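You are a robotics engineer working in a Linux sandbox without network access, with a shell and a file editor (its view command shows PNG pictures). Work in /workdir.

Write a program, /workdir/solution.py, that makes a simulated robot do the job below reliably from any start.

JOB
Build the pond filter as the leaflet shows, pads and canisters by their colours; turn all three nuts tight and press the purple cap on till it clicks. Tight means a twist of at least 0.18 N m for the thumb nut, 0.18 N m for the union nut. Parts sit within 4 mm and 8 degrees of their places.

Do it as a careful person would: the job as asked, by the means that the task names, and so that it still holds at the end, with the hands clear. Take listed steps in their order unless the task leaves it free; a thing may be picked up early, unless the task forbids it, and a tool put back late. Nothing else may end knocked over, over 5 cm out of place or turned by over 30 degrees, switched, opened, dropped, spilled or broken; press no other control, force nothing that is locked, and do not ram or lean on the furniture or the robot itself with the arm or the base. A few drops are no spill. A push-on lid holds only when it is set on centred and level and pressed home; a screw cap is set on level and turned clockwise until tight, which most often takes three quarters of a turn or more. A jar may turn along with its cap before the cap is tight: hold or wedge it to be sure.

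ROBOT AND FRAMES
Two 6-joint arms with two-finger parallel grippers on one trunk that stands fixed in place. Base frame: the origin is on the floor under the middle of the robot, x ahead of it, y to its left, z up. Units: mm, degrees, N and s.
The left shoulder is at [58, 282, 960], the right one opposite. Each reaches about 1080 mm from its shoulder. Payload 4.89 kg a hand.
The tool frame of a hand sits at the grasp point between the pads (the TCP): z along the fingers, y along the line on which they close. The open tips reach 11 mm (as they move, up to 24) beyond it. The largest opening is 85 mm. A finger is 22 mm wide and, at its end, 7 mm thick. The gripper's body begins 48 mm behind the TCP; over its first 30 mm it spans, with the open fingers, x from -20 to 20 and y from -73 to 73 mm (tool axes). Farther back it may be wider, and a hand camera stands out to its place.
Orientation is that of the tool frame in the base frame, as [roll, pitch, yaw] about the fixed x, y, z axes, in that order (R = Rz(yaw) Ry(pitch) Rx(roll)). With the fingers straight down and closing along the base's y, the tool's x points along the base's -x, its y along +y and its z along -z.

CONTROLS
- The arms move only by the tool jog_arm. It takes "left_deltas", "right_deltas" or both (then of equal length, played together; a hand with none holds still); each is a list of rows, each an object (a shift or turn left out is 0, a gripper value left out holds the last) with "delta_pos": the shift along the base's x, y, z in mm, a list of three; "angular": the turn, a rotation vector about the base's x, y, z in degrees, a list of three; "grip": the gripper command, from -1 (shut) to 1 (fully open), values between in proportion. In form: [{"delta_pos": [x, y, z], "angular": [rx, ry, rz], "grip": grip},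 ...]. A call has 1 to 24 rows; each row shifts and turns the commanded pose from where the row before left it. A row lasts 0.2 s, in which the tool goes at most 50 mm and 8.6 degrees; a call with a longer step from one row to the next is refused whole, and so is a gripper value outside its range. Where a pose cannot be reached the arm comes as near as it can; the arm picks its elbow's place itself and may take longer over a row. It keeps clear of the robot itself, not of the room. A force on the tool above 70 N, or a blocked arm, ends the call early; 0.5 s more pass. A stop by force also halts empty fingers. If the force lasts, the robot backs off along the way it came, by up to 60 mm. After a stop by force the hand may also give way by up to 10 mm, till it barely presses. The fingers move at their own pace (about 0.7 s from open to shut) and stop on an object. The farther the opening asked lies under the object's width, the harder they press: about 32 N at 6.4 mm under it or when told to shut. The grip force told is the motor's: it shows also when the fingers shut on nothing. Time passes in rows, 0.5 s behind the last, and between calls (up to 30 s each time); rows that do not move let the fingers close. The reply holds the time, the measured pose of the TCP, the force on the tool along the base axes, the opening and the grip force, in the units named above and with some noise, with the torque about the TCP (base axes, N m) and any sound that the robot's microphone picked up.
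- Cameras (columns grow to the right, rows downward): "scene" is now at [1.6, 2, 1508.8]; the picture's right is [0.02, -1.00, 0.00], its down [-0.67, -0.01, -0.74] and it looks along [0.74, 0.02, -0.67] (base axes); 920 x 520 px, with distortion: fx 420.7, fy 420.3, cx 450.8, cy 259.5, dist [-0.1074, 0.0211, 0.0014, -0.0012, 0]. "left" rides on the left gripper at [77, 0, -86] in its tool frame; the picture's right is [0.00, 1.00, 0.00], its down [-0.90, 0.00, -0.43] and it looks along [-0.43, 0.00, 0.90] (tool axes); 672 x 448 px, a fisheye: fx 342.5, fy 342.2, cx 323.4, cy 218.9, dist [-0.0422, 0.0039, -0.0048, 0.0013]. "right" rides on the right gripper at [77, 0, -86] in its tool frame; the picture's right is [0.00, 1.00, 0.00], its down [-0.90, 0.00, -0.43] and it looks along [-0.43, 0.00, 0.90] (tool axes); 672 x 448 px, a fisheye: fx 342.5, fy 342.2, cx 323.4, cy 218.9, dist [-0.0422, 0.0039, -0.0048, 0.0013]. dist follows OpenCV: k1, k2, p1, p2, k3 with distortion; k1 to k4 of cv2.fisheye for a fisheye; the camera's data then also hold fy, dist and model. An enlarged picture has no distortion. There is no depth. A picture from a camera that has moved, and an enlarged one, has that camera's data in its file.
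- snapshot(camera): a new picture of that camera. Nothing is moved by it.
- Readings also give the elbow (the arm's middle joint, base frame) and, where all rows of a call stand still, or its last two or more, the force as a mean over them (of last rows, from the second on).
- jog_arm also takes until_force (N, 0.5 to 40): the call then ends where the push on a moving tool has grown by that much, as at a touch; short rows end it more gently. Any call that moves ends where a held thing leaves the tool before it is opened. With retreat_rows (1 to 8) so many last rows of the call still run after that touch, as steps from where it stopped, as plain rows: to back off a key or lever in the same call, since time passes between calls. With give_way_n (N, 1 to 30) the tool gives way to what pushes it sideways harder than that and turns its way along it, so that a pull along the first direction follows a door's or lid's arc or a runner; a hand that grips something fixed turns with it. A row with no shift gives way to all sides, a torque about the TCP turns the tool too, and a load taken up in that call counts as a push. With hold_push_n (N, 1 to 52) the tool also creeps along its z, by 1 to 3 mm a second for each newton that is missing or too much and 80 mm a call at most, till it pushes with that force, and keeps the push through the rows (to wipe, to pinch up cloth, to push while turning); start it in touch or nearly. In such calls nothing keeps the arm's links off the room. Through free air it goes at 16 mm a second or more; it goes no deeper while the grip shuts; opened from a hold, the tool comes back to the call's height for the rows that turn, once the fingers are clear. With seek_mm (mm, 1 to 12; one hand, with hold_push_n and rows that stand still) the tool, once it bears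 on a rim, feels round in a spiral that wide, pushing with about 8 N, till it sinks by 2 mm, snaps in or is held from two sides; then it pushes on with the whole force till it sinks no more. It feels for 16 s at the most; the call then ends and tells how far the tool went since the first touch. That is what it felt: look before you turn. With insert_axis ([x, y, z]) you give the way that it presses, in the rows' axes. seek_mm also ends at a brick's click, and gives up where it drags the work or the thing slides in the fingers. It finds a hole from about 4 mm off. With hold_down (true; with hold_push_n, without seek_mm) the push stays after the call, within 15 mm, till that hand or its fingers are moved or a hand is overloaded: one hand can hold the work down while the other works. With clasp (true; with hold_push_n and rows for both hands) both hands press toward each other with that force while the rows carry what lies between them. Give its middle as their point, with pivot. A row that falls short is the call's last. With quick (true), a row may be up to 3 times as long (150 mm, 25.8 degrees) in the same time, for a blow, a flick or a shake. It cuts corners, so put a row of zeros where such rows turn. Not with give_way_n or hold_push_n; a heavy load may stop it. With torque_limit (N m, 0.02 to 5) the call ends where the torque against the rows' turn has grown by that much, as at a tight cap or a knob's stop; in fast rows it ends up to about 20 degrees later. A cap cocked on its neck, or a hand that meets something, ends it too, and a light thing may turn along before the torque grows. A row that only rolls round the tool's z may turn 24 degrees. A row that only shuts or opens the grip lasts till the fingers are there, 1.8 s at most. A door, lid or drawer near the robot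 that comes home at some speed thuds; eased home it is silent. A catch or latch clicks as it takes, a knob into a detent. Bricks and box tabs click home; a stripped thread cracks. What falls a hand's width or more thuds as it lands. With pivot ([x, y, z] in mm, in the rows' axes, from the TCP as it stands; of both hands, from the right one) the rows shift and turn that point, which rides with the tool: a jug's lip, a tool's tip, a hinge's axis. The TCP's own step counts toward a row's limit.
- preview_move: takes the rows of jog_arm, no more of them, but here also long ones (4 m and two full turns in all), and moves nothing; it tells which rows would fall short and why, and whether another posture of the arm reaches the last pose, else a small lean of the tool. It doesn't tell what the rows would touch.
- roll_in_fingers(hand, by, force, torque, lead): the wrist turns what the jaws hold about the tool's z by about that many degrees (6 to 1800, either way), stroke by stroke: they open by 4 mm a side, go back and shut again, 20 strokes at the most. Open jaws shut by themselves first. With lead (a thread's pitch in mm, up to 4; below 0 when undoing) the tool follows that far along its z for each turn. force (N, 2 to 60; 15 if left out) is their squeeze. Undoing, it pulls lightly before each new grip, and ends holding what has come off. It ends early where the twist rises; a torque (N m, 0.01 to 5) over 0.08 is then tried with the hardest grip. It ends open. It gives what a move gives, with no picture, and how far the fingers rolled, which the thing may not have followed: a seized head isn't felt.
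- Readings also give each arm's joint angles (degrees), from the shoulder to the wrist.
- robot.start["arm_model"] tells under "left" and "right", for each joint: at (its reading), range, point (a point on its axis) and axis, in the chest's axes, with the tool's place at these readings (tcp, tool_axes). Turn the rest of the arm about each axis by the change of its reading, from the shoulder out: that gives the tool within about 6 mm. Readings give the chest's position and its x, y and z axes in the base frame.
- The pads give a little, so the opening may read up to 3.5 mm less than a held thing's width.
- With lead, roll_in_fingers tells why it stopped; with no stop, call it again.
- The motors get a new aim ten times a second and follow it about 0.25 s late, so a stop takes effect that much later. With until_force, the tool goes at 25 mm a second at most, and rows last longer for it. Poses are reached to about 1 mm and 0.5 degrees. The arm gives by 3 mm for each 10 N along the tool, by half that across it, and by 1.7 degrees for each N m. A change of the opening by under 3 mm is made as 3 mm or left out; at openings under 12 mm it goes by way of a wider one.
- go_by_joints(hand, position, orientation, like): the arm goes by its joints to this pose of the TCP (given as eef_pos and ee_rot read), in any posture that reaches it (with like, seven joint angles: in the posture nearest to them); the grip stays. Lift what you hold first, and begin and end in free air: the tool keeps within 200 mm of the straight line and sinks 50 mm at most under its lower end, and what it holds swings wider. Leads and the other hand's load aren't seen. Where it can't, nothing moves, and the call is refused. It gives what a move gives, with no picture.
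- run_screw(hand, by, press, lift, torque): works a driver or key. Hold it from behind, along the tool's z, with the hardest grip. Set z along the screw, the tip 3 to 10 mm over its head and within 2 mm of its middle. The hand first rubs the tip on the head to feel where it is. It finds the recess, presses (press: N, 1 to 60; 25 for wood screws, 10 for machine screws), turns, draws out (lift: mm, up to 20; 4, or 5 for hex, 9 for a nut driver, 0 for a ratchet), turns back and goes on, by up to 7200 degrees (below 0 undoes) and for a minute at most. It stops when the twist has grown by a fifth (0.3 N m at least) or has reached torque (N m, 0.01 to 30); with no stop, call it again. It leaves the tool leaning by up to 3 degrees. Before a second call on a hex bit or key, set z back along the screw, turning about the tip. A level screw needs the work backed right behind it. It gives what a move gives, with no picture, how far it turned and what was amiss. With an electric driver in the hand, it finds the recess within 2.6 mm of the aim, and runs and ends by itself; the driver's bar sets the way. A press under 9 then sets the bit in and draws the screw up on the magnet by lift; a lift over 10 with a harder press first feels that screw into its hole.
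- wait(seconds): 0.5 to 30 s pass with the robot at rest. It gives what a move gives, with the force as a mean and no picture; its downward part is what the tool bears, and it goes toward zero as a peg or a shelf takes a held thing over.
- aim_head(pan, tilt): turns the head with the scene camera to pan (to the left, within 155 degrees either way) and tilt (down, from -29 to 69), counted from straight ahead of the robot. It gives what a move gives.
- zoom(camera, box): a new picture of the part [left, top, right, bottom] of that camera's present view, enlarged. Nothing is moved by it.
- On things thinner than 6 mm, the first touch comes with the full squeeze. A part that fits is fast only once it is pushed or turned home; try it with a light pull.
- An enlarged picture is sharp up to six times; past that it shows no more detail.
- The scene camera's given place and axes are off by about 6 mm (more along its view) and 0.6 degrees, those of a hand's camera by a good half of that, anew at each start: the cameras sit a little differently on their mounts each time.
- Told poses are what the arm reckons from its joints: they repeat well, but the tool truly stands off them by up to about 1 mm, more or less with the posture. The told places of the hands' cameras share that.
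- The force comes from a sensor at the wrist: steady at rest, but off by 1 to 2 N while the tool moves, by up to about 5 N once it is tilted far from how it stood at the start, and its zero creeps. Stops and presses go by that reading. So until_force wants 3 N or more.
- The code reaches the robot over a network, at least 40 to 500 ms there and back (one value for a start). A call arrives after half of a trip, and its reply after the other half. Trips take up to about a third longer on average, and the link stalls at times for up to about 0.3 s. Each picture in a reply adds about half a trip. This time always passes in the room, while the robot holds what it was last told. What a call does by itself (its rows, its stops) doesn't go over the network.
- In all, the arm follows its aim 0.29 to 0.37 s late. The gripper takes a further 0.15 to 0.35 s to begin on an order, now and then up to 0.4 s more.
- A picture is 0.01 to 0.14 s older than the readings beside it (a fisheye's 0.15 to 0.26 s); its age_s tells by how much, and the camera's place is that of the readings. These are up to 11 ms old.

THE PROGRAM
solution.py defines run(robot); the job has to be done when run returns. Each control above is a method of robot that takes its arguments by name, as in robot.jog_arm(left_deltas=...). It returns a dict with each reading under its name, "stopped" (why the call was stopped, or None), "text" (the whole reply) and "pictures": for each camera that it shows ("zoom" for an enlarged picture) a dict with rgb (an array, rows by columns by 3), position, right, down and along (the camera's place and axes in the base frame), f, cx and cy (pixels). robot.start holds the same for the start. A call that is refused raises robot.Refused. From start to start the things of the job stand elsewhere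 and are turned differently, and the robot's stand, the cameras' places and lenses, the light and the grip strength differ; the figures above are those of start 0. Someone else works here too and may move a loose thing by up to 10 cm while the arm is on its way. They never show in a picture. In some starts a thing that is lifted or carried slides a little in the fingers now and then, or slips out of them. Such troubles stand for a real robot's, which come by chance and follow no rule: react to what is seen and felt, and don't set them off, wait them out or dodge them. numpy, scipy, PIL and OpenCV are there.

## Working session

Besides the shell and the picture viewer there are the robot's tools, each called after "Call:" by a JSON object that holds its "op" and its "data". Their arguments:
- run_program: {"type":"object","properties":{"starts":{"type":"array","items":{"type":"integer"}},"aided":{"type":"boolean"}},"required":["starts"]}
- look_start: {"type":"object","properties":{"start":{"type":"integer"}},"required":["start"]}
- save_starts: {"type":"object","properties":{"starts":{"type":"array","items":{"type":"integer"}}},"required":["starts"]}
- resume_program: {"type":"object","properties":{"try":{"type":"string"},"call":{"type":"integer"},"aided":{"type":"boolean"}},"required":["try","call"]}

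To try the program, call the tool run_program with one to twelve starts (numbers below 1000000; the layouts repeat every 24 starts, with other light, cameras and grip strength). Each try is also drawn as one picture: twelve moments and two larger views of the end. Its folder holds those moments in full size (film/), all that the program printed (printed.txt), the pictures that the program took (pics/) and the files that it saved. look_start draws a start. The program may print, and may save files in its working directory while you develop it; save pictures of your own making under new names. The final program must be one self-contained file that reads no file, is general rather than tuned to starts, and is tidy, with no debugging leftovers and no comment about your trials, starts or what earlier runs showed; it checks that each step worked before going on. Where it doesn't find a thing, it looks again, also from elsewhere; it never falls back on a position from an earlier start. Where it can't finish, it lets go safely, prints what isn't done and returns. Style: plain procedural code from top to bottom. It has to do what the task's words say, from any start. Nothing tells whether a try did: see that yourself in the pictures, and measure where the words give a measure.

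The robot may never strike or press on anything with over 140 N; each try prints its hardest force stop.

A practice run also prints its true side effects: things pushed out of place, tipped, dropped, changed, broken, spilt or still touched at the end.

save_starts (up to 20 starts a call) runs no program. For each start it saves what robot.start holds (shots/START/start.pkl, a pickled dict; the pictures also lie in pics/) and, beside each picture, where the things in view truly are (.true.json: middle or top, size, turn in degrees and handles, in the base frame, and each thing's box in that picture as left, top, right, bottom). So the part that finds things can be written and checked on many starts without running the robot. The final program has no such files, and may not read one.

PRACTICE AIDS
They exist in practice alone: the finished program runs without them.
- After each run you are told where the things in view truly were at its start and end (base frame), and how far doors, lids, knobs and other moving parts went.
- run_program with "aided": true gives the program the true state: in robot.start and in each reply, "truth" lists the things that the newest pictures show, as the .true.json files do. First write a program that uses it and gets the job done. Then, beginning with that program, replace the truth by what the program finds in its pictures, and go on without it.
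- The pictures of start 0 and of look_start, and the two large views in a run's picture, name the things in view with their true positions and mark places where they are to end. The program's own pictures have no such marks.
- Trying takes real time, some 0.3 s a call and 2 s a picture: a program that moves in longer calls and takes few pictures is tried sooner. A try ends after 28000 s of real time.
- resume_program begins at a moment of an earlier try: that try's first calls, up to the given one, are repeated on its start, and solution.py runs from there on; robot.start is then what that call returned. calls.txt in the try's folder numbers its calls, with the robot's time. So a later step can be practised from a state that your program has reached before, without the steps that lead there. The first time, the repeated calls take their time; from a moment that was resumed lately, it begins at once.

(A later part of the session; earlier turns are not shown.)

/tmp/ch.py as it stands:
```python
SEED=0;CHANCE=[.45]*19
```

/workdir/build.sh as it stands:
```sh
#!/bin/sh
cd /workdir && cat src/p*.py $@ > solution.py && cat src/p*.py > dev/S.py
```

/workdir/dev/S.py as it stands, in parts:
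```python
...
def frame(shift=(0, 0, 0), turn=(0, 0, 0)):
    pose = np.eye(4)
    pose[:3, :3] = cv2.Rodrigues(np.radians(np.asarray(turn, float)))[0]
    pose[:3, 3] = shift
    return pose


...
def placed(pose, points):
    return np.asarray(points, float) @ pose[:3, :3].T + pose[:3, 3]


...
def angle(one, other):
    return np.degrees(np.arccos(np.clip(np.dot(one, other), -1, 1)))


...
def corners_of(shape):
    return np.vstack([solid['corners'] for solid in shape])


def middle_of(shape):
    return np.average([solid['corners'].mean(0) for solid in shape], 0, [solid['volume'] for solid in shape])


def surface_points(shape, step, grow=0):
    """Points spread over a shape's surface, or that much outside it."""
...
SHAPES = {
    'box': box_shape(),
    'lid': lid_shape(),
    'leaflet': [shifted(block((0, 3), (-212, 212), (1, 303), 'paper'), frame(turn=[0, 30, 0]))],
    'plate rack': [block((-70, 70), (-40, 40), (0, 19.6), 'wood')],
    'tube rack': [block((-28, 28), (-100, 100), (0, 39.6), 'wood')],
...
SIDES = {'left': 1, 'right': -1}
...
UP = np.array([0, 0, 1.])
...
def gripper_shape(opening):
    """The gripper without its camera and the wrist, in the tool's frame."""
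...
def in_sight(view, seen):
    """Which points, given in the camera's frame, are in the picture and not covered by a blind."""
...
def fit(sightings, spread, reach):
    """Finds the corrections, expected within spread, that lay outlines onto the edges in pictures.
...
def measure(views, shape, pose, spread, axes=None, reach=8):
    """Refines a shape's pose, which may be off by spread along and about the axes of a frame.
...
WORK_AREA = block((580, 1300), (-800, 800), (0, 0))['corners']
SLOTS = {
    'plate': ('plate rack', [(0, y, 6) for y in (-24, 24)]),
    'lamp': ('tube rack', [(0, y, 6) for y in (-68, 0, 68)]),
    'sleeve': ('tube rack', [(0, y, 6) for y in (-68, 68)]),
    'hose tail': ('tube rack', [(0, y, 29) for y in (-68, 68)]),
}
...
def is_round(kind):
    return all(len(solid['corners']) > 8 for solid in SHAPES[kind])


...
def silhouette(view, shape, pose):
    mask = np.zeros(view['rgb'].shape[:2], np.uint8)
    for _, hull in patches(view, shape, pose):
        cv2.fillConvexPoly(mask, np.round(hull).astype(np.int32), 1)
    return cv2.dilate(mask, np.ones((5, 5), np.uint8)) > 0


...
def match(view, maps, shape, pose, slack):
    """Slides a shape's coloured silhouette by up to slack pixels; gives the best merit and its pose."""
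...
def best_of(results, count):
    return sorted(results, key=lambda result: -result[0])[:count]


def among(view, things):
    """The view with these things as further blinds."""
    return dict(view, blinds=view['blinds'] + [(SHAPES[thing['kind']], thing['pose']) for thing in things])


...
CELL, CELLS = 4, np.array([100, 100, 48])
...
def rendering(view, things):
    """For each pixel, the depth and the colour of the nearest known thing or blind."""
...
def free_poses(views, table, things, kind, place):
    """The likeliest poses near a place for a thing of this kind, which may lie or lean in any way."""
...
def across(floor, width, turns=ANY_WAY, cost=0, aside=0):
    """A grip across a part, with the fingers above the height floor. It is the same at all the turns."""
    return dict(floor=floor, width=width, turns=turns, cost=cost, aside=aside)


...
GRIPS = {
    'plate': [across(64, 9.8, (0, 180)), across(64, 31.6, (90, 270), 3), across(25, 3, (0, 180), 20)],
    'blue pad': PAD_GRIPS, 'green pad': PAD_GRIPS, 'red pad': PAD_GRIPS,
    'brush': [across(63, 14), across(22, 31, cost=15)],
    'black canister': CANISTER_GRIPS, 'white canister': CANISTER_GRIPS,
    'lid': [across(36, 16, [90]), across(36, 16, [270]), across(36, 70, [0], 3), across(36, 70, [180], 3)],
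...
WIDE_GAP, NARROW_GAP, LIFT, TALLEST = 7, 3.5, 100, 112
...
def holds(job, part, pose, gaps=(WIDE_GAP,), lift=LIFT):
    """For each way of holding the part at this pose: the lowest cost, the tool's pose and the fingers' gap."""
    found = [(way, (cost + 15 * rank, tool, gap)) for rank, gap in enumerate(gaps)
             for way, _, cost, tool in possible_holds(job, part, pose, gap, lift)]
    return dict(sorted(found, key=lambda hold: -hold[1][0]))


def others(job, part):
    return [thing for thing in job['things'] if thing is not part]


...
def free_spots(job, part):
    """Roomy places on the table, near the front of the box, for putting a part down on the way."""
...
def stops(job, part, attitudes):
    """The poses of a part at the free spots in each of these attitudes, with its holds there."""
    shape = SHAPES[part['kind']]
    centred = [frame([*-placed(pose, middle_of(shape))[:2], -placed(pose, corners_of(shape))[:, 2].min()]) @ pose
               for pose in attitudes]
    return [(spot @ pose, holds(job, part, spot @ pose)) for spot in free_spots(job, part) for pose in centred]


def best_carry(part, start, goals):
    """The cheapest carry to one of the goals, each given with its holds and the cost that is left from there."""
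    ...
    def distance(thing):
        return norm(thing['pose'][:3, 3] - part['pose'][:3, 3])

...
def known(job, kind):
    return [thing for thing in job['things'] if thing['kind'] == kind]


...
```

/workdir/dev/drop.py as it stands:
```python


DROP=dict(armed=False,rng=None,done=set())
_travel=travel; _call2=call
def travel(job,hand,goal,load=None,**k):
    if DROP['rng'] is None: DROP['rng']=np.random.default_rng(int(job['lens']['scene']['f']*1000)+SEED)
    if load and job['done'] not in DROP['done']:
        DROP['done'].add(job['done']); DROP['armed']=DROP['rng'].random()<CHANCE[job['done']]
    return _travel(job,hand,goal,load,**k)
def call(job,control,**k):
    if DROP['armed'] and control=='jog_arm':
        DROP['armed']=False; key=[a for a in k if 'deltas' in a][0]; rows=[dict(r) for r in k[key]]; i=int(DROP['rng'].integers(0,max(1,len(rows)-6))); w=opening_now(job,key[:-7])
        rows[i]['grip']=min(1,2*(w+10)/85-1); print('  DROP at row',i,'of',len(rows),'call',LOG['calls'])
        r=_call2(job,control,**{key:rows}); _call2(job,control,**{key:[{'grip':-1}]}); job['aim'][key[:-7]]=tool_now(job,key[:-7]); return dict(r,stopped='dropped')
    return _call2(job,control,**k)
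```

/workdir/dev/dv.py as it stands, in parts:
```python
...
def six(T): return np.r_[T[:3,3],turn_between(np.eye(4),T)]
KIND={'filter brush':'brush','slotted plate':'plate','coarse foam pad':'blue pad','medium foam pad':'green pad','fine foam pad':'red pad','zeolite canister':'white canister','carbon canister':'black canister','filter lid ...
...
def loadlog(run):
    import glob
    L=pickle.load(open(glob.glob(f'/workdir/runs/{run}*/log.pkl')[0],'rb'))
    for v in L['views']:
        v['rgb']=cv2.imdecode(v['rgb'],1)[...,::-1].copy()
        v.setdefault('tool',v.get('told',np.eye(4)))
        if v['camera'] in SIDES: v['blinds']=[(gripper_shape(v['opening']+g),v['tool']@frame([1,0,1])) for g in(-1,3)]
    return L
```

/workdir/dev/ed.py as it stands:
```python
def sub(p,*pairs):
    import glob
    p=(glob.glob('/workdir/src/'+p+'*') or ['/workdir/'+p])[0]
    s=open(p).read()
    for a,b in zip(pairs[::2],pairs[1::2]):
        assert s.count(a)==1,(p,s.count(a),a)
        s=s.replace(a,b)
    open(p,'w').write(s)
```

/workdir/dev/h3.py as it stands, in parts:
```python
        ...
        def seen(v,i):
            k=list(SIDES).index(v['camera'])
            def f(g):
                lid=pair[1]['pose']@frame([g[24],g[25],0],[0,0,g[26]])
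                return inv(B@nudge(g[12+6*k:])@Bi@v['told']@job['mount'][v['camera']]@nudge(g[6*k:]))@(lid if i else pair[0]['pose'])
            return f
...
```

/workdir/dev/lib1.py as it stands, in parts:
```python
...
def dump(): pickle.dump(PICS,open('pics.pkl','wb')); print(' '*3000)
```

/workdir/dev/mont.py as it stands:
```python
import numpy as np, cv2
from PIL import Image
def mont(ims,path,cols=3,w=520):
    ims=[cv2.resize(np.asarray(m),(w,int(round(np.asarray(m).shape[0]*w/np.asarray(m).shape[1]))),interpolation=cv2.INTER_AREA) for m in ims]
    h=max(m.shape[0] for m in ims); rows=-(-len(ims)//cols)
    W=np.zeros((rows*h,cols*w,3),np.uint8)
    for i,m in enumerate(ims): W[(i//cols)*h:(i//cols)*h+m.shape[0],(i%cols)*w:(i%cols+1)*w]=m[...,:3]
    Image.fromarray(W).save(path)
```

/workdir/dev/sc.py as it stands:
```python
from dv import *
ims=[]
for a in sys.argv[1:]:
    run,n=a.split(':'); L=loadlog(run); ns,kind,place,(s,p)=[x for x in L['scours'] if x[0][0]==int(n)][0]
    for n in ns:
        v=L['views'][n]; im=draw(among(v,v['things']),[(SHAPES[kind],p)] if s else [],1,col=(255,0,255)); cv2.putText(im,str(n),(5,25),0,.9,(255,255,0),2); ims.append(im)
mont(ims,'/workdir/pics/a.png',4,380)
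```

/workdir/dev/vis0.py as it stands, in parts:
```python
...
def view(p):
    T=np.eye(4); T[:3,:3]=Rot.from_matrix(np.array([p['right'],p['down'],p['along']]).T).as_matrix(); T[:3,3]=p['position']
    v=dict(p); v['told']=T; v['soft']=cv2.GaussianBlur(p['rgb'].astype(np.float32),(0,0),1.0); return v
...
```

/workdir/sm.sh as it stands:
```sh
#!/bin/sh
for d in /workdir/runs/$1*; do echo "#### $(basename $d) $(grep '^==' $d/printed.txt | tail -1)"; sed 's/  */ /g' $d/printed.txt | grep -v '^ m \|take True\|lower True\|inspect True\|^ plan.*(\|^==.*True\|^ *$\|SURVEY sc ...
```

```bash
cd /workdir; cat dev/g7.py dev/h5.py dev/h6.py dev/h7.py; ls runs/024*; ls /tmp/src_v1
```

```text
from dv import *
import glob,collections
rng=np.random.default_rng(int(sys.argv[1])); N=int(sys.argv[2])
F=[f for f in glob.glob('/workdir/runs/02[2-9]_*/job*.pkl')]
bad=0;T0=time.time(); cnt=collections.Counter()
for it in range(N):
    while True:
        f=F[rng.integers(len(F))]; job=pickle.load(open(f,'rb'))
        if job['done']<len(STEPS) and 'used' in job: break
    st=STEPS[job['done']]; kind=st['kind']; P=[p for p in known(job,kind) if not p['seated']]; p=P[rng.integers(len(P))]
    tip=rng.choice([0,90,90,180] if kind in('cap','union nut') else [0] if kind=='lid' else [90] if kind in('plate','lamp','hose tail','thumb nut') else [0,90,90])
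    o=p['pose'][:3,3].copy(); g=relief(job,others(job,p),o,300,1.5,[2]); pts=surface_points(SHAPES[kind],5)
    for _ in range(300):
        a=rng.uniform(0,6.28); T=frame([*(o[:2]+rng.uniform(30,110)*np.array([np.cos(a),np.sin(a)])),job['table']],[0,0,rng.uniform(0,360)])@resting(kind,tip)
        q=placed(T,pts); q[:,2]=job['table']+3
        if intrusion(g,q)[0]<0: break
    else: continue
    p['pose']=T; seat=known(job,st['on'])[0]['pose']@frame(st['at']); r=''; t0=time.time()
    for k in range(5):
        m=plan(job,p,raised(seat,st['drop']+st['proud']),st['entry'])
        if not m: r+=' NONE'; break
        r+=' %s%d/%d:%.0f'%(m['way'][0][0],m['way'][1],m['way'][2],m['cost']); p['pose']=m['goal']
        if m['final']: break
    cnt[k+1 if m and m['final'] else 0]+=1
    if not m or k>=2: print(f.split('/')[-2:],kind,tip,T[:3,3].round(),T[:3,2],r,'%.0fs'%(time.time()-t0),flush=True)
print(cnt,time.time()-T0)
from dv import *
import glob,collections
D=collections.defaultdict(list)
for d in sum((glob.glob(f'/workdir/runs/{a}*/log.pkl') for a in sys.argv[1:]),[]):
    L=pickle.load(open(d,'rb')); seen=set()
    for n,kind,p0,p1,spread,axes,reach,share in L['fits']:
        if n in seen or not kind or n<12 or share<.3: continue
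        seen.add(n); ph='hold' if axes is not None else 'loc' if spread[5]>3 else 'insp'
        A=axes if axes is not None else frame(placed(p0,middle_of(SHAPES[kind[0]])))
        D[kind[0].split()[-1] if 'nut' not in kind[0] else kind[0],ph].append(np.r_[six(inv(A)@p1@inv(p0)@A),share])
np.set_printoptions(precision=1)
for k in sorted(D):
    a=np.array(D[k])
    print(*k,len(a),'share %.2f min %.2f'%(a[:,6].mean(),a[:,6].min()),*( [a[:,:6].mean(0),a[:,:6].std(0)] if k[1]=='hold' else ['z %.1f'%a[:,2].mean()] if k[1]=='insp' else []))
from dv import *
import glob
ims=[]
for kind in sys.argv[2:]:
    L=loadlog(sys.argv[1]); seen=set(); k=0
    for n,kd,p0,p1,spread,axes,reach,share in L['fits']:
        if n in seen or kd!=[kind] or k>=3: continue
        seen.add(n); k+=1; v=L['views'][n]; v=dict(v,rgb=np.uint8(255*(v['rgb']/255)**(.55 if kind in('thumb nut','brush') else 1)))
        q=pixels(v,placed(inv(v['pose'])@p1,corners_of(SHAPES[kind]))); c=(q.min(0)+q.max(0))/2; r=np.ptp(q,axis=0).max()*.55; s=235/r
        M=np.array([[s,0,235-s*c[0]],[0,s,235-s*c[1]]]); w=dict(v,rgb=cv2.warpAffine(v['rgb'],M,(470,470),flags=cv2.INTER_CUBIC),f=v['f']*s,centre=v['centre']*s+M[:,2])
        ims.append(draw(w,[(SHAPES[kind],p1)],1,step=2.5))
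mont(ims,'/workdir/pics/a.png',3,470)
from dv import *
import glob,S
def thumb(p): return [drum(p[0],(0,p[1]),'black'),drum((p[0],p[2]),(p[1],p[3]),'black'),drum(p[2],(p[3],p[4]),'black'),drum((p[5],p[6]),(p[4],p[7]),'black'),drum(p[6],(p[7],p[8]),'black'),drum((p[6],p[9]),(p[8],p[10]),'black'),drum(4.9,(0,0))]
def union(p): return [drum(p[0],(0,p[1]),'blue'),drum((p[0],p[2]),(p[1],p[3]),'blue'),drum(p[4],(p[3],p[3])),drum(16,(0,0))]
def cap(p): return [drum(p[0],(0,p[1]),'purple'),drum((p[0],p[2]),(p[1],p[3]),'purple'),drum(18.3,(0,0))]
M={'thumb nut':(thumb,[12,2,8,16,30.5,10.8,13.7,33.5,45,11.8,47]),'union nut':(union,[17.6,16,16.2,18,8.7]),'cap':(cap,[20,41,17,44])}
kind=sys.argv[1]; f,p=M[kind]; p=np.array(p,float)
D=[]
for d in glob.glob('/workdir/runs/022*')+glob.glob('/workdir/runs/021_start3'):
    L=loadlog(d.split('/')[-1]); seen=set()
    for n,kd,p0,p1,spread,axes,reach,share in L['fits']:
        if n in seen or kd!=[kind] or share<.4: continue
        seen.add(n); v=L['views'][n]
        oth=[t for t in v['things'] if norm(t['pose'][:3,3]-p0[:3,3])>8 or t['kind']!=kind]
        D.append((among(v,oth),p1,np.array(spread,float)))
print(len(D))
def score(p):
    sh=f(p); out=[]
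    for i,(v,T,sp) in enumerate(D):
        T2,s=measure([v],sh,T,np.minimum(sp,1.5),reach=2.5)
        r=probe(v,sh,lambda g:inv(v['pose'])@T2@nudge(g),np.zeros(6),2)
        pl,cl,sl,no=r
        out.append((np.minimum(cl/.08,1)*np.exp(-.5*(pl/no[:,None]*1.5)**2)).max(1).mean())
    return np.mean(out)
best=score(p); print(best)
for st in (.5,.25):
    for i in range(len(p)):
        for sg in (1,-1):
            imp=False
            while True:
                q=p.copy(); q[i]+=sg*st; s=score(q)
                if s>best+.001: best,p,imp=s,q,True
                else: break
            if imp: break
    print(kind,p,best,flush=True)
runs/024_start10:
calls.txt
film
film.png
job237.pkl
job30.pkl
job47.pkl
leaflet.jpg
log.pkl
pics
printed.txt
solution.py

runs/024_start11:
calls.txt
film
film.png
job462.pkl
job64.pkl
leaflet.jpg
log.pkl
pics
printed.txt
solution.py

runs/024_start13:
calls.txt
film
film.png
job30.pkl
job326.pkl
job514.pkl
leaflet.jpg
log.pkl
pics
printed.txt
solution.py

runs/024_start9:
calls.txt
film
film.png
job30.pkl
job46.pkl
job600.pkl
leaflet.jpg
log.pkl
pics
printed.txt
solution.py
p1_shapes.py
p2_arms.py
p3_pictures.py
p4_edges.py
p5_search.py
p6_planning.py
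p7_setup.py
p8_handling.py
p9_job.py
```

View /workdir/start0/pics/000_scene.png

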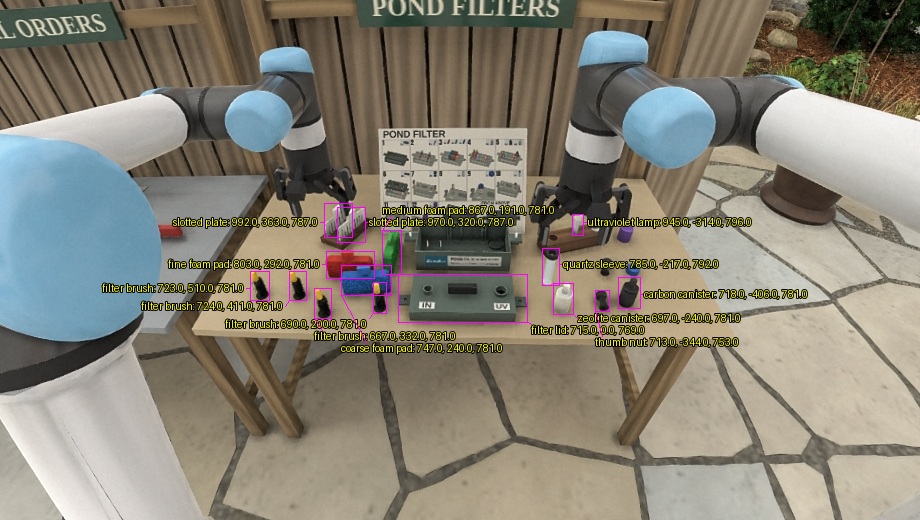

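```bash
cd /workdir && grep -n '!!' runs/02[0-4]*/printed.txt | cut -c1-170 | head -40; ./sm.sh 024_start13 150 60
```

```text
runs/020_start0/printed.txt:11:  !! 524 stopped in row 5 (left hand): the torque grew by the amount asked; the commanded pose is now the measured one []
runs/020_start0/printed.txt:13:  !! 527 stopped in row 3 (left hand): the torque grew by the amount asked; the commanded pose is now the measured one []
runs/020_start0/printed.txt:15:  !! 530 stopped in row 5 (left hand): the torque grew by the amount asked; the commanded pose is now the measured one []
runs/020_start0/printed.txt:17:  !! 533 stopped in row 3 (left hand): the torque grew by the amount asked; the commanded pose is now the measured one []
runs/020_start0/printed.txt:19:  !! 536 stopped in row 5 (left hand): the torque grew by the amount asked; the commanded pose is now the measured one []
runs/020_start0/printed.txt:21:  !! 539 stopped in row 6 (left hand): the torque grew by the amount asked; the commanded pose is now the measured one []
runs/020_start0/printed.txt:23:  !! 542 stopped in row 6 (left hand): the torque grew by the amount asked; the commanded pose is now the measured one []
runs/020_start0/printed.txt:25:  !! 545 stopped in row 7 (left hand): the torque grew by the amount asked; the commanded pose is now the measured one []
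runs/022_start1/printed.txt:129:  !! 171 stopped in row 5 (left hand): the held thing left the tool; the commanded pose is now the measured one []
runs/023_start10/printed.txt:48:  !! 98 stopped in row 15 (left hand): the held thing left the tool; the commanded pose is now the measured one []
runs/023_start11/printed.txt:49:  !! 88 stopped in row 9 (left hand): the held thing left the tool; the commanded pose is now the measured one []
#### 024_start13 == plate (0, -59, 6) False  call 514  t=1283
calibrated 0.892 [890.3 99.5 740. -0. -0. -0. ] [ 1.8 -1.3 3.5 0.1 0.2 -0. ] [ 1.1 -2.5 3.4 0.1 0.4 -0.2]
 SURVEY scene 12 20 missing [] 5s lying ['thumb nut', 'thumb nut']
 DROP at row 0 of 16 call 37
 put False 0.0 call 39
 SCOUR 19 plate [ 620. -560.] 0.17 [ 701. -700. 744.] t84 TRUE[ 216.5 1206.2 42.6] y-87 t9 4s
 SCOUR 23 plate [ 780. -560.] 0.15 [ 824. -708. 743.] t94 TRUE[ 92.8 1213.9 44.3] y-87 t9 4s
 SCOUR 27 plate [ 940. -560.] 0.21 [1090. -727. 751.] t85 TRUE[-172.8 1232.5 36.4] y-87 t9 3s
 SCOUR 31 plate [940. 520.] 0.76 [917. 505. 786.] t9 TRUE[-0.1 0.7 0.7] y-87 t9 4s
 SCOUR 38 plate [ 620. -560.] 0.11 [ 695. -692. 745.] t90 TRUE[ 221.7 1197.6 41.8] y-87 t9 4s
 SCOUR 42 plate [ 780. -560.] 0.14 [ 754. -678. 745.] t90 TRUE[ 163.2 1184.3 42. ] y-87 t9 4s
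 SCOUR 46 plate [ 940. -560.] 0.15 [ 961. -766. 742.] t89 TRUE[ -43.5 1271.7 45.3] y-87 t9 3s
 SCOUR 50 plate [940. 560.] 0.45 [1123. 376. 770.] t156 TRUE[-206.1 130.5 16.6] y-87 t9 4s
 SCOUR 54 plate [740. 720.] 0.21 [785. 856. 743.] t84 TRUE[ 130.3 -299.5 43.7] y-87 t3 4s
 SCOUR 58 plate [620. 360.] 0.10 [462. 389. 772.] t132 TRUE[454.6 116.7 14.6] y-87 t9 3s
 SCOUR 62 plate [ 620. -320.] 0.23 [ 498. -433. 745.] t91 TRUE[419.4 938.9 41.6] y-87 t9 3s
 SCOUR 66 plate [900. 720.] 0.24 [989. 855. 743.] t86 TRUE[ -73.8 -299.1 44.2] y-87 t3 4s
 SCOUR 70 plate [1060. 720.] 0.27 [1146. 858. 742.] t83 TRUE[-231.1 -302.2 44.8] y-87 t3 4s
 SCOUR 74 plate [620. 520.] 0.27 [700. 662. 848.] t62 TRUE[ 214.8 -106.5 -61.5] y-87 t3 4s
 SCOUR 78 plate [780. 560.] 0.28 [985. 721. 808.] t124 TRUE[ -69.6 -165.1 -20.5] y-87 t3 3s
 SCOUR 82 plate [900. 400.] 0.47 [914. 567. 787.] t28 TRUE[ 0.9 -10.5 0.1] y-87 t3 3s
 SCOUR 86 plate [1060. 440.] 0.39 [1171. 354. 775.] t145 TRUE[-254.1 152.1 12.1] y-87 t9 4s
 SCOUR 90 plate [1020. 280.] 0.00 2s
 SCOUR 94 plate [780. 280.] 0.39 [856. 518. 838.] t90 TRUE[ 60.8 -12. -50.9] y-87 t9 3s
 SCOUR 98 plate [900. 160.] 0.00 1s
 SCOUR 102 plate [1060. 120.] 0.00 1s
 SCOUR 106 plate [620. 200.] 0.12 [478. 297. 775.] t157 TRUE[439.2 209.3 11.9] y-87 t9 3s
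 SCOUR 110 plate [740. 80.] 0.00 1s
 SCOUR 114 plate [900. 0.] 0.00 1s
 SCOUR 118 plate [1060. -40.] 0.34 [1079. -58. 777.] t10 TRUE[-162.2 564.1 9.8] y-87 t9 3s
 SCOUR 122 plate [740. -80.] 0.11 [568. 21. 744.] t93 TRUE[349.2 485.4 43.3] y-87 t9 3s
 SCOUR 126 plate [ 900. -160.] 0.36 [1067. -65. 768.] t137 TRUE[-150. 571.1 19.2] y-87 t9 3s
 SCOUR 130 plate [1060. -200.] 0.45 [1142. -29. 743.] t87 TRUE[-224.5 535.3 44.2] y-87 t9 4s
 SCOUR 134 plate [ 780. -280.] 0.25 [ 838. -513. 813.] t76 TRUE[ 78.6 1019.4 -25.8] y-87 t9 3s
 SCOUR 138 plate [ 940. -320.] 0.22 [ 975. -542. 801.] t145 TRUE[ -58.2 1048.4 -13.8] y-87 t9 3s
 SCOUR 142 plate [1060. -440.] 0.27 [1101. -677. 778.] t25 TRUE[-184. 1183.2 8.6] y-87 t9 3s
 take False plate ('left', 0, -5) 84.8 0.0 call 308
 SCOUR 152 plate [ 620. -560.] 0.15 [ 615. -699. 746.] t87 TRUE[274.8 839.8 41.3] y-90 t1 3s
 SCOUR 156 plate [ 780. -560.] 0.15 [ 787. -701. 742.] t91 TRUE[103.1 842. 45.4] y-90 t1 3s
 SCOUR 160 plate [ 940. -560.] 0.22 [1099. -728. 747.] t90 TRUE[-209. 869.4 39.5] y-90 t1 3s
 SCOUR 164 plate [940. 560.] 0.44 [1147. 372. 773.] t34 TRUE[-232.4 184.5 14.3] y-87 t3 3s
 SCOUR 168 plate [740. 720.] 0.20 [805. 857. 743.] t83 TRUE[ 110.1 -300.8 44.2] y-87 t3 4s
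 SCOUR 172 plate [ 620. -320.] 0.23 [ 483. -421. 746.] t92 TRUE[406.7 562.2 40.7] y-90 t1 3s
 SCOUR 176 plate [620. 360.] 0.09 [464. 387. 778.] t139 TRUE[451.2 168.8 9.1] y-87 t3 3s
 SCOUR 180 plate [900. 720.] 0.24 [1020. 858. 742.] t82 TRUE[-104.8 -302.1 44.6] y-87 t3 3s
 SCOUR 184 plate [900. 80.] 0.00 1s
 SCOUR 188 plate [1060. 720.] 0.28 [1124. 858. 743.] t82 TRUE[-209.1 -301.9 44.1] y-87 t3 3s
 SCOUR 192 plate [620. 520.] 0.30 [703. 670. 831.] t53 TRUE[ 212.2 -114.4 -43.8] y-87 t3 3s
 SCOUR 196 plate [900. 240.] 0.00 1s
 SCOUR 200 plate [740. 80.] 0.00 1s
 SCOUR 204 plate [1060. 80.] 0.00 1s
 SCOUR 208 plate [900. -80.] 0.25 [1087. -61. 773.] t142 TRUE[-196.5 202.1 14.4] y-90 t1 4s
 SCOUR 212 plate [740. 240.] 0.00 2s
 SCOUR 216 plate [1060. 240.] 0.00 2s
 SCOUR 220 plate [740. -80.] 0.12 [564. -16. 778.] t14 TRUE[325.7 156.9 8.9] y-90 t1 3s
 SCOUR 224 plate [1060. -80.] 0.31 [1100. -67. 771.] t20 TRUE[-209.8 207.7 16.1] y-90 t1 3s
 SCOUR 228 plate [900. 400.] 0.47 [921. 566. 789.] t33 TRUE[ -6.2 -10. -2.4] y-87 t3 4s
 SCOUR 232 plate [ 900. -240.] 0.60 [1081. -76. 758.] t51 TRUE[-191.5 216.8 28.8] y-90 t1 3s
 plan plate [1090. -45. 732.] None 0.1s
 ASIDE None
== plate (0, -59, 6) False call 514 t=1283
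```

```bash
cd /workdir/dev && cat > m1.py <<'E'
from dv import *
import glob,collections
out=[]
for d in sorted(glob.glob('/workdir/runs/02[2-9]_*')):
    L=loadlog(d.split('/')[-1]+'/../'+d.split('/')[-1]) if 0 else None
    L=pickle.load(open(d+'/log.pkl','rb')); seen=set()
    for n,kind,p0,p1,spread,axes,reach,share in L['fits']:
        if n in seen or not kind or axes is not None or len(spread)!=6 or spread[5]!=6 or spread[2]>1: continue
        seen.add(n); v=L['views'][n]
        if kind[0] in SLOTS: out.append((d.split('/')[-1],n,kind[0],p0,p1,share,v))
pickle.dump(out,open('/tmp/loc.pkl','wb')); print(collections.Counter(o[2] for o in out))
E
python m1.py
cat >> dv.py <<'E'
def unpack(v):
    v=dict(v,rgb=cv2.imdecode(v['rgb'],1)[...,::-1].copy())
    if v['camera'] in SIDES: v['blinds']=[(gripper_shape(v['opening']+g),v['tool']@frame([1,0,1])) for g in(-1,3)]
    return v
KIND.update({'union nut':'union nut','lamp cap':'cap','filter tank':'box','plate holder':'plate rack','tube holder':'tube rack','filter leaflet':'leaflet'})
def centre(kind,pose): c=corners_of(SHAPES[kind]); return placed(pose,(c.min(0)+c.max(0))/2)
def truth_of(truth,kind,pose):
    c=centre(kind,pose); T=[t for t in truth if KIND.get(t['name'])==kind]
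    if not T: return None
    t=min(T,key=lambda t:norm(t['centre']-c)); return t['centre']-c,t['yaw'],t['tilt']
E
sed -i "s|glob.glob(f'/workdir/runs/{run}\*/log.pkl')\[0\]|sorted(glob.glob(f'/workdir/runs/{run}*/log.pkl'),key=len)[0]|" dv.py
cat > m2.py <<'E'
from dv import *
for run,n,kind,p0,p1,share,v in pickle.load(open('/tmp/loc.pkl','rb')):
    if kind!='plate': continue
    v=unpack(v); w=among(v,[t for t in v['things'] if not(t['kind']==kind and norm(t['pose']-p0)<1e-6)]); sh=SHAPES[kind]
    R=[(p1,share),measure([w],sh,p0,[.7,.7,.3,.3,.3,.7],reach=4),measure([w],sh,p0,[2,2,.2,5,.3,2],p0,reach=14)]
    R.append(max((measure([w],sh,p0@frame(turn=[t,0,0]),[2,2,.2,2,.3,2],p0,reach=8) for t in (-6,0,6)),key=lambda r:r[1]))
    s=''
    for p,sh_ in R:
        t=truth_of(v['truth'],kind,p); s+=' | %.2f %4.1f t%4.1f'%(sh_,norm(t[0][:2]) if t else -1,angle(p[:3,2],UP))
    print(run,n,s,t and t[2])
E
OPENBLAS_NUM_THREADS=1 python m2.py
```

```text
Counter({'plate': 48, 'hose tail': 8, 'sleeve': 8, 'lamp': 8})
022_start1 16  | 0.84  1.0 t 3.4 | 0.60  3.3 t 0.2 | 0.84  1.0 t 3.5 | 0.84  1.1 t 3.5 3
022_start1 19  | 0.80  1.2 t 3.4 | 0.65  1.4 t 0.1 | 0.81  1.4 t 3.5 | 0.82  1.4 t 3.5 3
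022_start2 16  | 0.86  0.8 t 3.3 | 0.60  3.8 t 0.1 | 0.86  1.0 t 3.4 | 0.87  0.9 t 3.3 3
022_start2 19  | 0.79  0.6 t 3.2 | 0.61  1.6 t 0.1 | 0.79  1.0 t 3.2 | 0.83  1.0 t 3.1 3
022_start4 16  | 0.68  1.4 t 3.2 | 0.58  2.7 t 0.1 | 0.69  1.6 t 3.3 | 0.68  1.6 t 3.4 3
022_start4 19  | 0.71  1.2 t 3.3 | 0.58  1.6 t 0.0 | 0.70  1.2 t 3.3 | 0.71  1.3 t 3.5 3
022_start5 16  | 0.86  0.6 t 3.4 | 0.63  2.9 t 0.1 | 0.87  0.7 t 3.5 | 0.87  0.8 t 3.6 3
022_start5 19  | 0.74  0.7 t 3.3 | 0.55  1.9 t 0.1 | 0.75  0.9 t 3.4 | 0.75  0.8 t 3.5 3
023_start10 16  | 0.76  0.8 t 3.2 | 0.56  2.6 t 0.0 | 0.78  0.7 t 3.3 | 0.78  0.7 t 3.1 3
023_start10 19  | 0.76  0.4 t 3.3 | 0.57  2.1 t 0.1 | 0.76  0.4 t 3.3 | 0.77  0.5 t 3.4 3
023_start10 29  | 0.50  1.1 t 0.9 | 0.33  5.1 t 0.1 | 0.38  3.9 t 9.9 | 0.48  1.9 t 5.0 9
023_start11 16  | 0.80  0.3 t 3.2 | 0.58  2.8 t 0.0 | 0.79  0.4 t 3.3 | 0.79  0.4 t 3.4 3
023_start11 20  | 0.71  0.3 t 3.2 | 0.50  1.0 t 0.0 | 0.70  0.3 t 3.3 | 0.71  0.4 t 3.3 3
023_start12 16  | 0.92  0.5 t 3.2 | 0.66  3.1 t 0.0 | 0.91  0.6 t 3.3 | 0.91  0.5 t 3.2 3
023_start12 19  | 0.82  0.3 t 3.3 | 0.62  1.6 t 0.0 | 0.82  0.2 t 3.3 | 0.83  0.4 t 3.1 3
023_start5 16  | 0.87  0.6 t 3.3 | 0.63  2.7 t 0.1 | 0.87  0.7 t 3.3 | 0.87  0.7 t 3.3 3
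023_start5 19  | 0.46  2.1 t 0.8 | 0.58  1.9 t 0.1 | 0.76  0.9 t 3.3 | 0.78  1.0 t 3.5 3
023_start5 23  | 0.47  2.5 t 0.8 | 0.57  2.2 t 0.2 | 0.77  1.0 t 3.4 | 0.79  1.0 t 3.3 3
023_start5 27  | 0.79  0.7 t 3.3 | 0.54  2.0 t 0.1 | 0.78  1.0 t 3.4 | 0.79  1.0 t 3.5 3
023_start6 16  | 0.88  0.4 t 3.4 | 0.67  2.2 t 0.1 | 0.87  0.4 t 3.3 | 0.88  0.4 t 3.4 3
023_start6 20  | 0.78  0.7 t 3.4 | 0.58  2.0 t 0.1 | 0.78  0.7 t 3.5 | 0.79  0.7 t 3.6 3
023_start7 16  | 0.78  0.3 t 3.4 | 0.64  1.9 t 0.1 | 0.77  0.3 t 3.4 | 0.77  0.3 t 3.4 3
023_start7 19  | 0.73  0.2 t 3.4 | 0.51  1.4 t 0.0 | 0.72  0.2 t 3.4 | 0.72  0.2 t 3.3 3
023_start8 21  | 0.80  0.5 t 3.2 | 0.61  2.8 t 0.1 | 0.78  0.7 t 3.3 | 0.79  0.6 t 3.3 3
023_start8 24  | 0.73  0.6 t 3.3 | 0.55  1.2 t 0.0 | 0.74  0.8 t 3.4 | 0.73  0.8 t 3.4 3
023_start9 17  | 0.44  3.4 t 0.0 | 0.28  6.5 t 0.0 | 0.51  4.8 t 3.4 | 0.53  5.1 t 4.2 3
023_start9 22  | 0.49  2.4 t 0.0 | 0.31  6.7 t 0.0 | 0.50  5.0 t 2.4 | 0.50  5.0 t 1.8 3
023_start9 27  | 0.84  0.2 t 3.2 | 0.71  1.4 t 0.1 | 0.84  0.2 t 3.2 | 0.84  0.2 t 3.1 3
023_start9 30  | 0.48  3.0 t 0.0 | 0.30  6.5 t 0.1 | 0.48  4.1 t 2.3 | 0.55  4.6 t 4.6 3
023_start9 34  | 0.76  0.7 t 3.3 | 0.63  0.9 t 0.1 | 0.76  0.7 t 3.4 | 0.77  0.7 t 3.3 3
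023_start9 44  | 0.47  1.1 t 0.1 | 0.36  4.0 t 0.0 | 0.45  1.6 t 0.2 | 0.47  1.4 t 0.2 9
023_start9 48  | 0.45  1.0 t 1.3 | 0.40  3.7 t 0.0 | 0.45  1.5 t 0.7 | 0.47  1.7 t 4.4 9
023_start9 52  | 0.43  6.5 t 0.0 | 0.38  4.9 t 0.0 | 0.46  6.7 t 0.2 | 0.47  6.8 t 0.2 9
023_start9 56  | 0.45  0.8 t 0.5 | 0.39  3.9 t 0.1 | 0.42  3.6 t 0.2 | 0.48  2.0 t 4.6 9
023_start9 60  | 0.44  0.9 t 0.2 | 0.33  3.9 t 0.0 | 0.36  1.7 t 1.5 | 0.46  1.7 t 4.8 9
023_start9 64  | 0.46  0.4 t 0.4 | 0.35  3.6 t 0.0 | 0.42  1.4 t 0.8 | 0.47  1.7 t 4.6 9
023_start9 68  | 0.39  5.5 t 0.0 | 0.36  4.6 t 0.0 | 0.44  4.0 t 2.6 | 0.46  5.4 t 2.8 9
023_start9 72  | 0.48  0.7 t 0.9 | 0.37  4.1 t 0.0 | 0.38  1.9 t 1.5 | 0.47  1.9 t 4.7 9
023_start9 76  | 0.42  0.8 t 0.0 | 0.36  3.8 t 0.0 | 0.43  1.0 t 0.6 | 0.48  1.8 t 4.5 9
023_start9 80  | 0.46  0.8 t 0.2 | 0.33  3.9 t 0.0 | 0.43  1.6 t 0.5 | 0.47  1.7 t 4.6 9
024_start10 16  | 0.83  0.8 t 3.2 | 0.59  3.8 t 0.1 | 0.83  0.7 t 3.2 | 0.85  0.8 t 3.2 3
024_start10 20  | 0.76  0.9 t 3.2 | 0.57  2.1 t 0.2 | 0.77  1.0 t 3.2 | 0.77  1.0 t 3.3 3
024_start11 33  | 0.82  0.2 t 3.3 | 0.52  3.5 t 0.1 | 0.82  0.3 t 3.3 | 0.82  0.3 t 3.3 3
024_start13 16  | 0.74  0.2 t 3.2 | 0.52  2.8 t 0.1 | 0.72  0.2 t 3.3 | 0.73  0.3 t 3.4 3
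024_start13 35  | 0.48  1.4 t 0.6 | 0.53  2.3 t 0.1 | 0.68  0.2 t 3.3 | 0.68  0.3 t 3.4 3
024_start13 146  | 0.94  0.4 t 9.4 | 0.94  0.4 t 9.3 | 0.94  0.4 t 9.4 | 0.94  0.4 t 9.4 9
024_start9 16  | 0.82  0.0 t 3.3 | 0.65  2.7 t 0.2 | 0.83  0.0 t 3.3 | 0.83  0.0 t 3.2 3
024_start9 20  | 0.76  0.9 t 3.4 | 0.62  1.5 t 0.0 | 0.74  0.9 t 3.5 | 0.73  0.9 t 3.5 3
```

```bash
cd /workdir/dev && python - <<'E'
from ed import sub
sub('p8','''    corners = placed(pose, corners_of(shape))
    middle = frame((corners.min(0) + corners.max(0)) / 2)
    tilt = 2 if corners[:, 2].min() > job['table'] + 3 else .05
    about = np.array([1, 0, 0]) if is_round(part['kind']) and abs(pose[2, 2]) > .7 else UP
    straight, reverse = (measure([view], shape, middle @ frame(turn=turn * about) @ inv(middle) @ pose,
                                 [3, 3, .2, tilt, tilt, 6], reach=12) for turn in (0, 180))
    part['pose'], share = reverse if reverse[1] > straight[1] + .05 else straight
    return share > .5
''','''    corners = placed(pose, corners_of(shape))
    middle = frame((corners.min(0) + corners.max(0)) / 2)
    about = np.array([1, 0, 0]) if is_round(part['kind']) and abs(pose[2, 2]) > .7 else UP
    reverse, *fits = (measure([view], shape, middle @ frame(turn=turn * about) @ inv(middle) @ pose,
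                              [3, 3, .2, .05, .05, 6], reach=12)[::-1] for turn in (180, 0))
    if corners[:, 2].min() > job['table'] + 3:
        fits += [measure([view], shape, pose @ frame(turn=[lean, 0, 0]), [2, 2, .2, 2, 2, 3], pose, reach=10)[::-1]
                 for lean in (0, -4, 4)]
    share, part['pose'] = best_of(fits + [(reverse[0] - .05, reverse[1])], 1)[0]
    return share > SURE
''')
sub('p5','''def scour(views, table, things, kind, place):
    """The share and the pose of the best fit near a place for a thing of this kind."""
    shape, poses = SHAPES[kind], free_poses(views, table, things, kind, place)
    views, height = [among(view, things) for view in views], corners_of(shape)[:, 2].max()
    reverse = frame([0, 0, height], [180, 0, 0]) if is_round(kind) else frame(turn=[0, 0, 180])
    fits = [measure(views, shape, pose @ flip, [3, 3, 3, 6, 6, 6], reach=14)[::-1]
            for pose in poses for flip in (np.eye(4), reverse)]
    return best_of([(0, None)] + fits, 1)[0]
''','''def exposure(views, shape, pose):
    """How much of a shape, on average, is in the views and not behind a blind."""
    return np.mean([in_sight(view, placed(inv(view['pose']) @ pose, surface_points(shape, 6))) for view in views])


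def scour(views, table, things, kind, place):
    """The share and the pose of the best fit near a place for a thing of this kind."""
    shape = SHAPES[kind]
    reverse = frame([0, 0, corners_of(shape)[:, 2].max()], [180, 0, 0]) if is_round(kind) else frame(turn=180 * UP)
    poses = [pose @ flip for pose in free_poses(views, table, things, kind, place) for flip in (np.eye(4), reverse)]
    poses += [pose for pose in slot_poses(things, kind) if norm(pose[:3, 3] - place) < 200]
    views = [among(view, things) for view in views]
    fits = [measure(views, shape, pose, [3, 3, 3, 6, 6, 6], reach=14)[::-1] for pose in poses]
    fits += [measure(views, shape, pose, [2, 2, 2, 3, 3, 3])[::-1] for _, pose in best_of(fits, 3)]
    return best_of([(0, None)] + [fit for fit in fits if exposure(views, shape, fit[1]) > .25], 1)[0]
''','''def survey(views, table, things, kinds):''','''def slot_poses(things, kind):
    rack, slots = SLOTS.get(kind, (None, []))
    poses = [thing['pose'] @ frame(slot) for thing in things if thing['kind'] == rack for slot in slots]
    return [pose for pose in poses if all(norm((pose - thing['pose'])[:2, 3]) > 12 for thing in things if thing['kind'] != rack)]


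def survey(views, table, things, kinds):''','''        rack, slots = SLOTS.get(kind, (None, []))
        usual =''','''        usual =''','''                matches = [match(views[0], maps, SHAPES[kind], thing['pose'] @ frame(slot), 1)
                           for thing in things if thing['kind'] == rack for slot in slots]
''','''                matches = [match(views[0], maps, SHAPES[kind], pose, 1) for pose in slot_poses(things, kind)]
''','''CELL, CELLS = 4, np.array([100, 100, 48])
''','''CELL, CELLS = 4, np.array([100, 100, 48])
SURE = .57
''')
sub('p7','''    places = np.array([[x, y, job['table'] + 30] for x in range(620, 1061, 40) for y in range(-560, 721, 40)])
    worth = np.array([np.exp(-((hints - place) ** 2).sum(1) / 2500).sum() + 60 / (1 + norm(place - near) / 200)
                      for place in places])
''','''    middle = next((box['pose'][:3, 3] for box in known(job, 'box')), WORK_AREA.mean(0) + job['table'] * UP)
    places = middle + [[x, y, 30] for x in range(-260, 141, 40) for y in range(-540, 541, 40)]
    hints = hints[((hints > places.min(0) - 30) & (hints < places.max(0) + 30)).all(1)]
    worth = np.array([np.exp(-((hints - place) ** 2).sum(1) / 2500).sum() for place in places])
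    worth = worth / (worth + 40) + 1 / (1 + norm((places - near)[:, :2], axis=1) / 300)
''','''        if share > .55:''','''        if share > SURE:''','''    covered = rendering(view, job['things'])[1] != 'table'
    gone = [thing for thing in job['things'] if any(thing is part for part in lost) or not thing['seated']
            and bare[covered & silhouette(view, SHAPES[thing['kind']], thing['pose'])].mean() > .2]
''','''    covered = rendering(view, job['things'])[1] != 'table'
    masks = [covered & silhouette(view, SHAPES[thing['kind']], thing['pose']) for thing in job['things']]
    gone = [thing for thing, mask in zip(job['things'], masks)
            if any(thing is part for part in lost) or not thing['seated'] and bare[mask].sum() > .2 * mask.sum()]
''')
sub('p6','''    'plate': [across(64, 9.8, (0, 180)), across(64, 31.6, (90, 270), 3), across(25, 3, (0, 180), 20)],
''','''    'plate': [across(64, 9.8, (0, 180)), across(64, 31.6, (90, 270), 3),
              *(across(20, 3, (0, 180), 20, aside) for aside in (-45, 0, 45))],
''','''def free_spots(job, part):
    """Roomy places on the table, near the front of the box, for putting a part down on the way."""
''','''def free_spots(job, part, shun):
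    """Roomy places for putting a part down on the way, near the front of the box and far from those to shun."""
''','''    spots = []
    while len(places) and len(spots) < 3:
''','''    worth -= sum(np.maximum(220 - norm(places - place[:2], axis=1), 0) for place in shun)
    spots = []
    while len(places) and len(spots) < 3:
''','''def stops(job, part, attitudes):''','''def stops(job, part, attitudes, shun=()):''','''for spot in free_spots(job, part) for''','''for spot in free_spots(job, part, shun) for''','''    def distance(thing):
        return norm(thing['pose'][:3, 3] - part['pose'][:3, 3])

    near = [thing for thing in others(job, part) if not thing['seated'] and distance(thing) < 170
            and thing['kind'] in GRIPS and thing['kind'] not in SLOTS]
    for thing in [part] + sorted(near, key=distance):
        attitudes = [frame(turn=turn * UP) @ thing['pose'] for turn in range(0, 360, 60)]
        move = best_carry(thing, holds(job, thing, thing['pose'], (WIDE_GAP, NARROW_GAP)),
                          [(1, *stop) for stop in stops(job, thing, attitudes)])
        if move:
            return move
    return None
''','''    def distance(pose):
        return norm((pose[:3, 3] - placed(part['pose'], middle_of(SHAPES[part['kind']])))[:2])

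    def free_without(neighbours):
        rest = [thing for thing in job['things'] if not any(thing is neighbour for neighbour in neighbours)]
        return holds(dict(job, things=rest), part, part['pose'], [NARROW_GAP])

    near = [thing for thing in others(job, part) if not thing['seated'] and distance(thing['pose']) < 200
            and thing['kind'] in GRIPS and (thing['kind'] not in SLOTS or thing['pose'][2, 2] < .5)]
    for thing in sorted(near, key=lambda thing: -distance(thing['pose'])):
        fewer = [neighbour for neighbour in near if neighbour is not thing]
        near = fewer if free_without(fewer) else near
    for thing in (near or [part]) if free_without(near) else []:
        attitudes = [frame(turn=turn * UP) @ thing['pose'] for turn in range(0, 360, 60)]
        move = best_carry(thing, holds(job, thing, thing['pose'], (WIDE_GAP, NARROW_GAP)),
                          [(max(1, 220 - distance(pose)), pose, there)
                           for pose, there in stops(job, thing, attitudes, [part['pose'][:3, 3]])])
        if move:
            return move
    return None
''')
E
cd .. && echo 'SEED=0;CHANCE=[0,0]+[.4]*17' > /tmp/ch.py && ./build.sh dev/log.py /tmp/ch.py dev/drop.py && python -c "import solution" && cd dev && cat > m3.py <<'E'
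from dv import *
for a in sys.argv[1:]:
    run,n=a.split(':'); L=loadlog(run); ns,kind,place,(s,p)=[x for x in L['scours'] if x[0][0]==int(n)][0]
    V=[L['views'][n] for n in ns]; t=time.time(); s2,p2=scour(V,V[0]['table'],V[0]['things'],kind,place)
    print(a,kind,'%.2f -> %.2f'%(s,s2),s2 and (centre(kind,p2),truth_of(sum((v['truth'] for v in V),[]),kind,p2),exposure([among(v,v['things']) for v in V],SHAPES[kind],p2)),'%.1fs'%(time.time()-t))
E
OPENBLAS_NUM_THREADS=1 python m3.py 024_start13:31 024_start13:50 024_start13:82 024_start13:164 024_start13:228 024_start13:232 024_start13:130
```

```text
024_start13:31 plate 0.76 -> 0.77 (array([917.14, 505.26, 786.32]), (array([-0.14,  0.74,  0.68]), -87.0, 9), np.float64(0.740506329113924)) 5.3s
024_start13:50 plate 0.45 -> 0.86 (array([914.63, 556.25, 786.66]), (array([ 0.37, -0.25,  0.34]), -87.0, 3), np.float64(0.740506329113924)) 4.2s
024_start13:82 plate 0.47 -> 0.85 (array([914.78, 556.45, 786.65]), (array([ 0.22, -0.45,  0.35]), -87.0, 3), np.float64(0.5581487341772152)) 4.4s
024_start13:164 plate 0.44 -> 0.85 (array([914.74, 556.18, 786.41]), (array([ 0.26, -0.18,  0.59]), -87.0, 3), np.float64(0.740506329113924)) 4.4s
024_start13:228 plate 0.47 -> 0.86 (array([914.89, 556.09, 786.37]), (array([ 0.11, -0.09,  0.63]), -87.0, 3), np.float64(0.6111550632911392)) 5.0s
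024_start13:232 plate 0.60 -> 0.57 (array([1080.67,  -78.18,  760.1 ]), (array([-190.67,  219.18,   26.9 ]), -90.0, 1), np.float64(0.5431170886075949)) 4.4s
024_start13:130 plate 0.45 -> 0.45 (array([1142.77,  -29.51,  742.66]), (array([-225.77,  535.51,   44.34]), -87.0, 9), np.float64(0.8473101265822784)) 4.2s
```

```bash
cd /workdir/dev && OPENBLAS_NUM_THREADS=1 python sc.py 024_start13:232 && python - <<'E'
from dv import *
L=pickle.load(open('/workdir/runs/024_start13/log.pkl','rb'))
for n in (15,31,150,232):
    print([(t['kind'],six(t['pose'])) for t in L['views'][n]['things'] if t['kind'] in('leaflet','box')])
E
```

```text
[('box', array([890.28,  99.47, 740.  ,  -0.  ,  -0.  ,  -0.02])), ('leaflet', array([1042.03,  161.55,  740.63,   -0.  ,    0.  ,  -11.06]))]
[('box', array([890.28,  99.47, 740.  ,  -0.  ,  -0.  ,  -0.02])), ('leaflet', array([1042.03,  161.55,  740.63,   -0.  ,    0.  ,  -11.06]))]
[('box', array([890.28,  99.47, 740.  ,  -0.  ,  -0.  ,  -0.02])), ('leaflet', array([1042.03,  161.55,  740.63,   -0.  ,    0.  ,  -11.06]))]
[('box', array([890.28,  99.47, 740.  ,  -0.  ,  -0.  ,  -0.02])), ('leaflet', array([1042.03,  161.55,  740.63,   -0.  ,    0.  ,  -11.06]))]
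```

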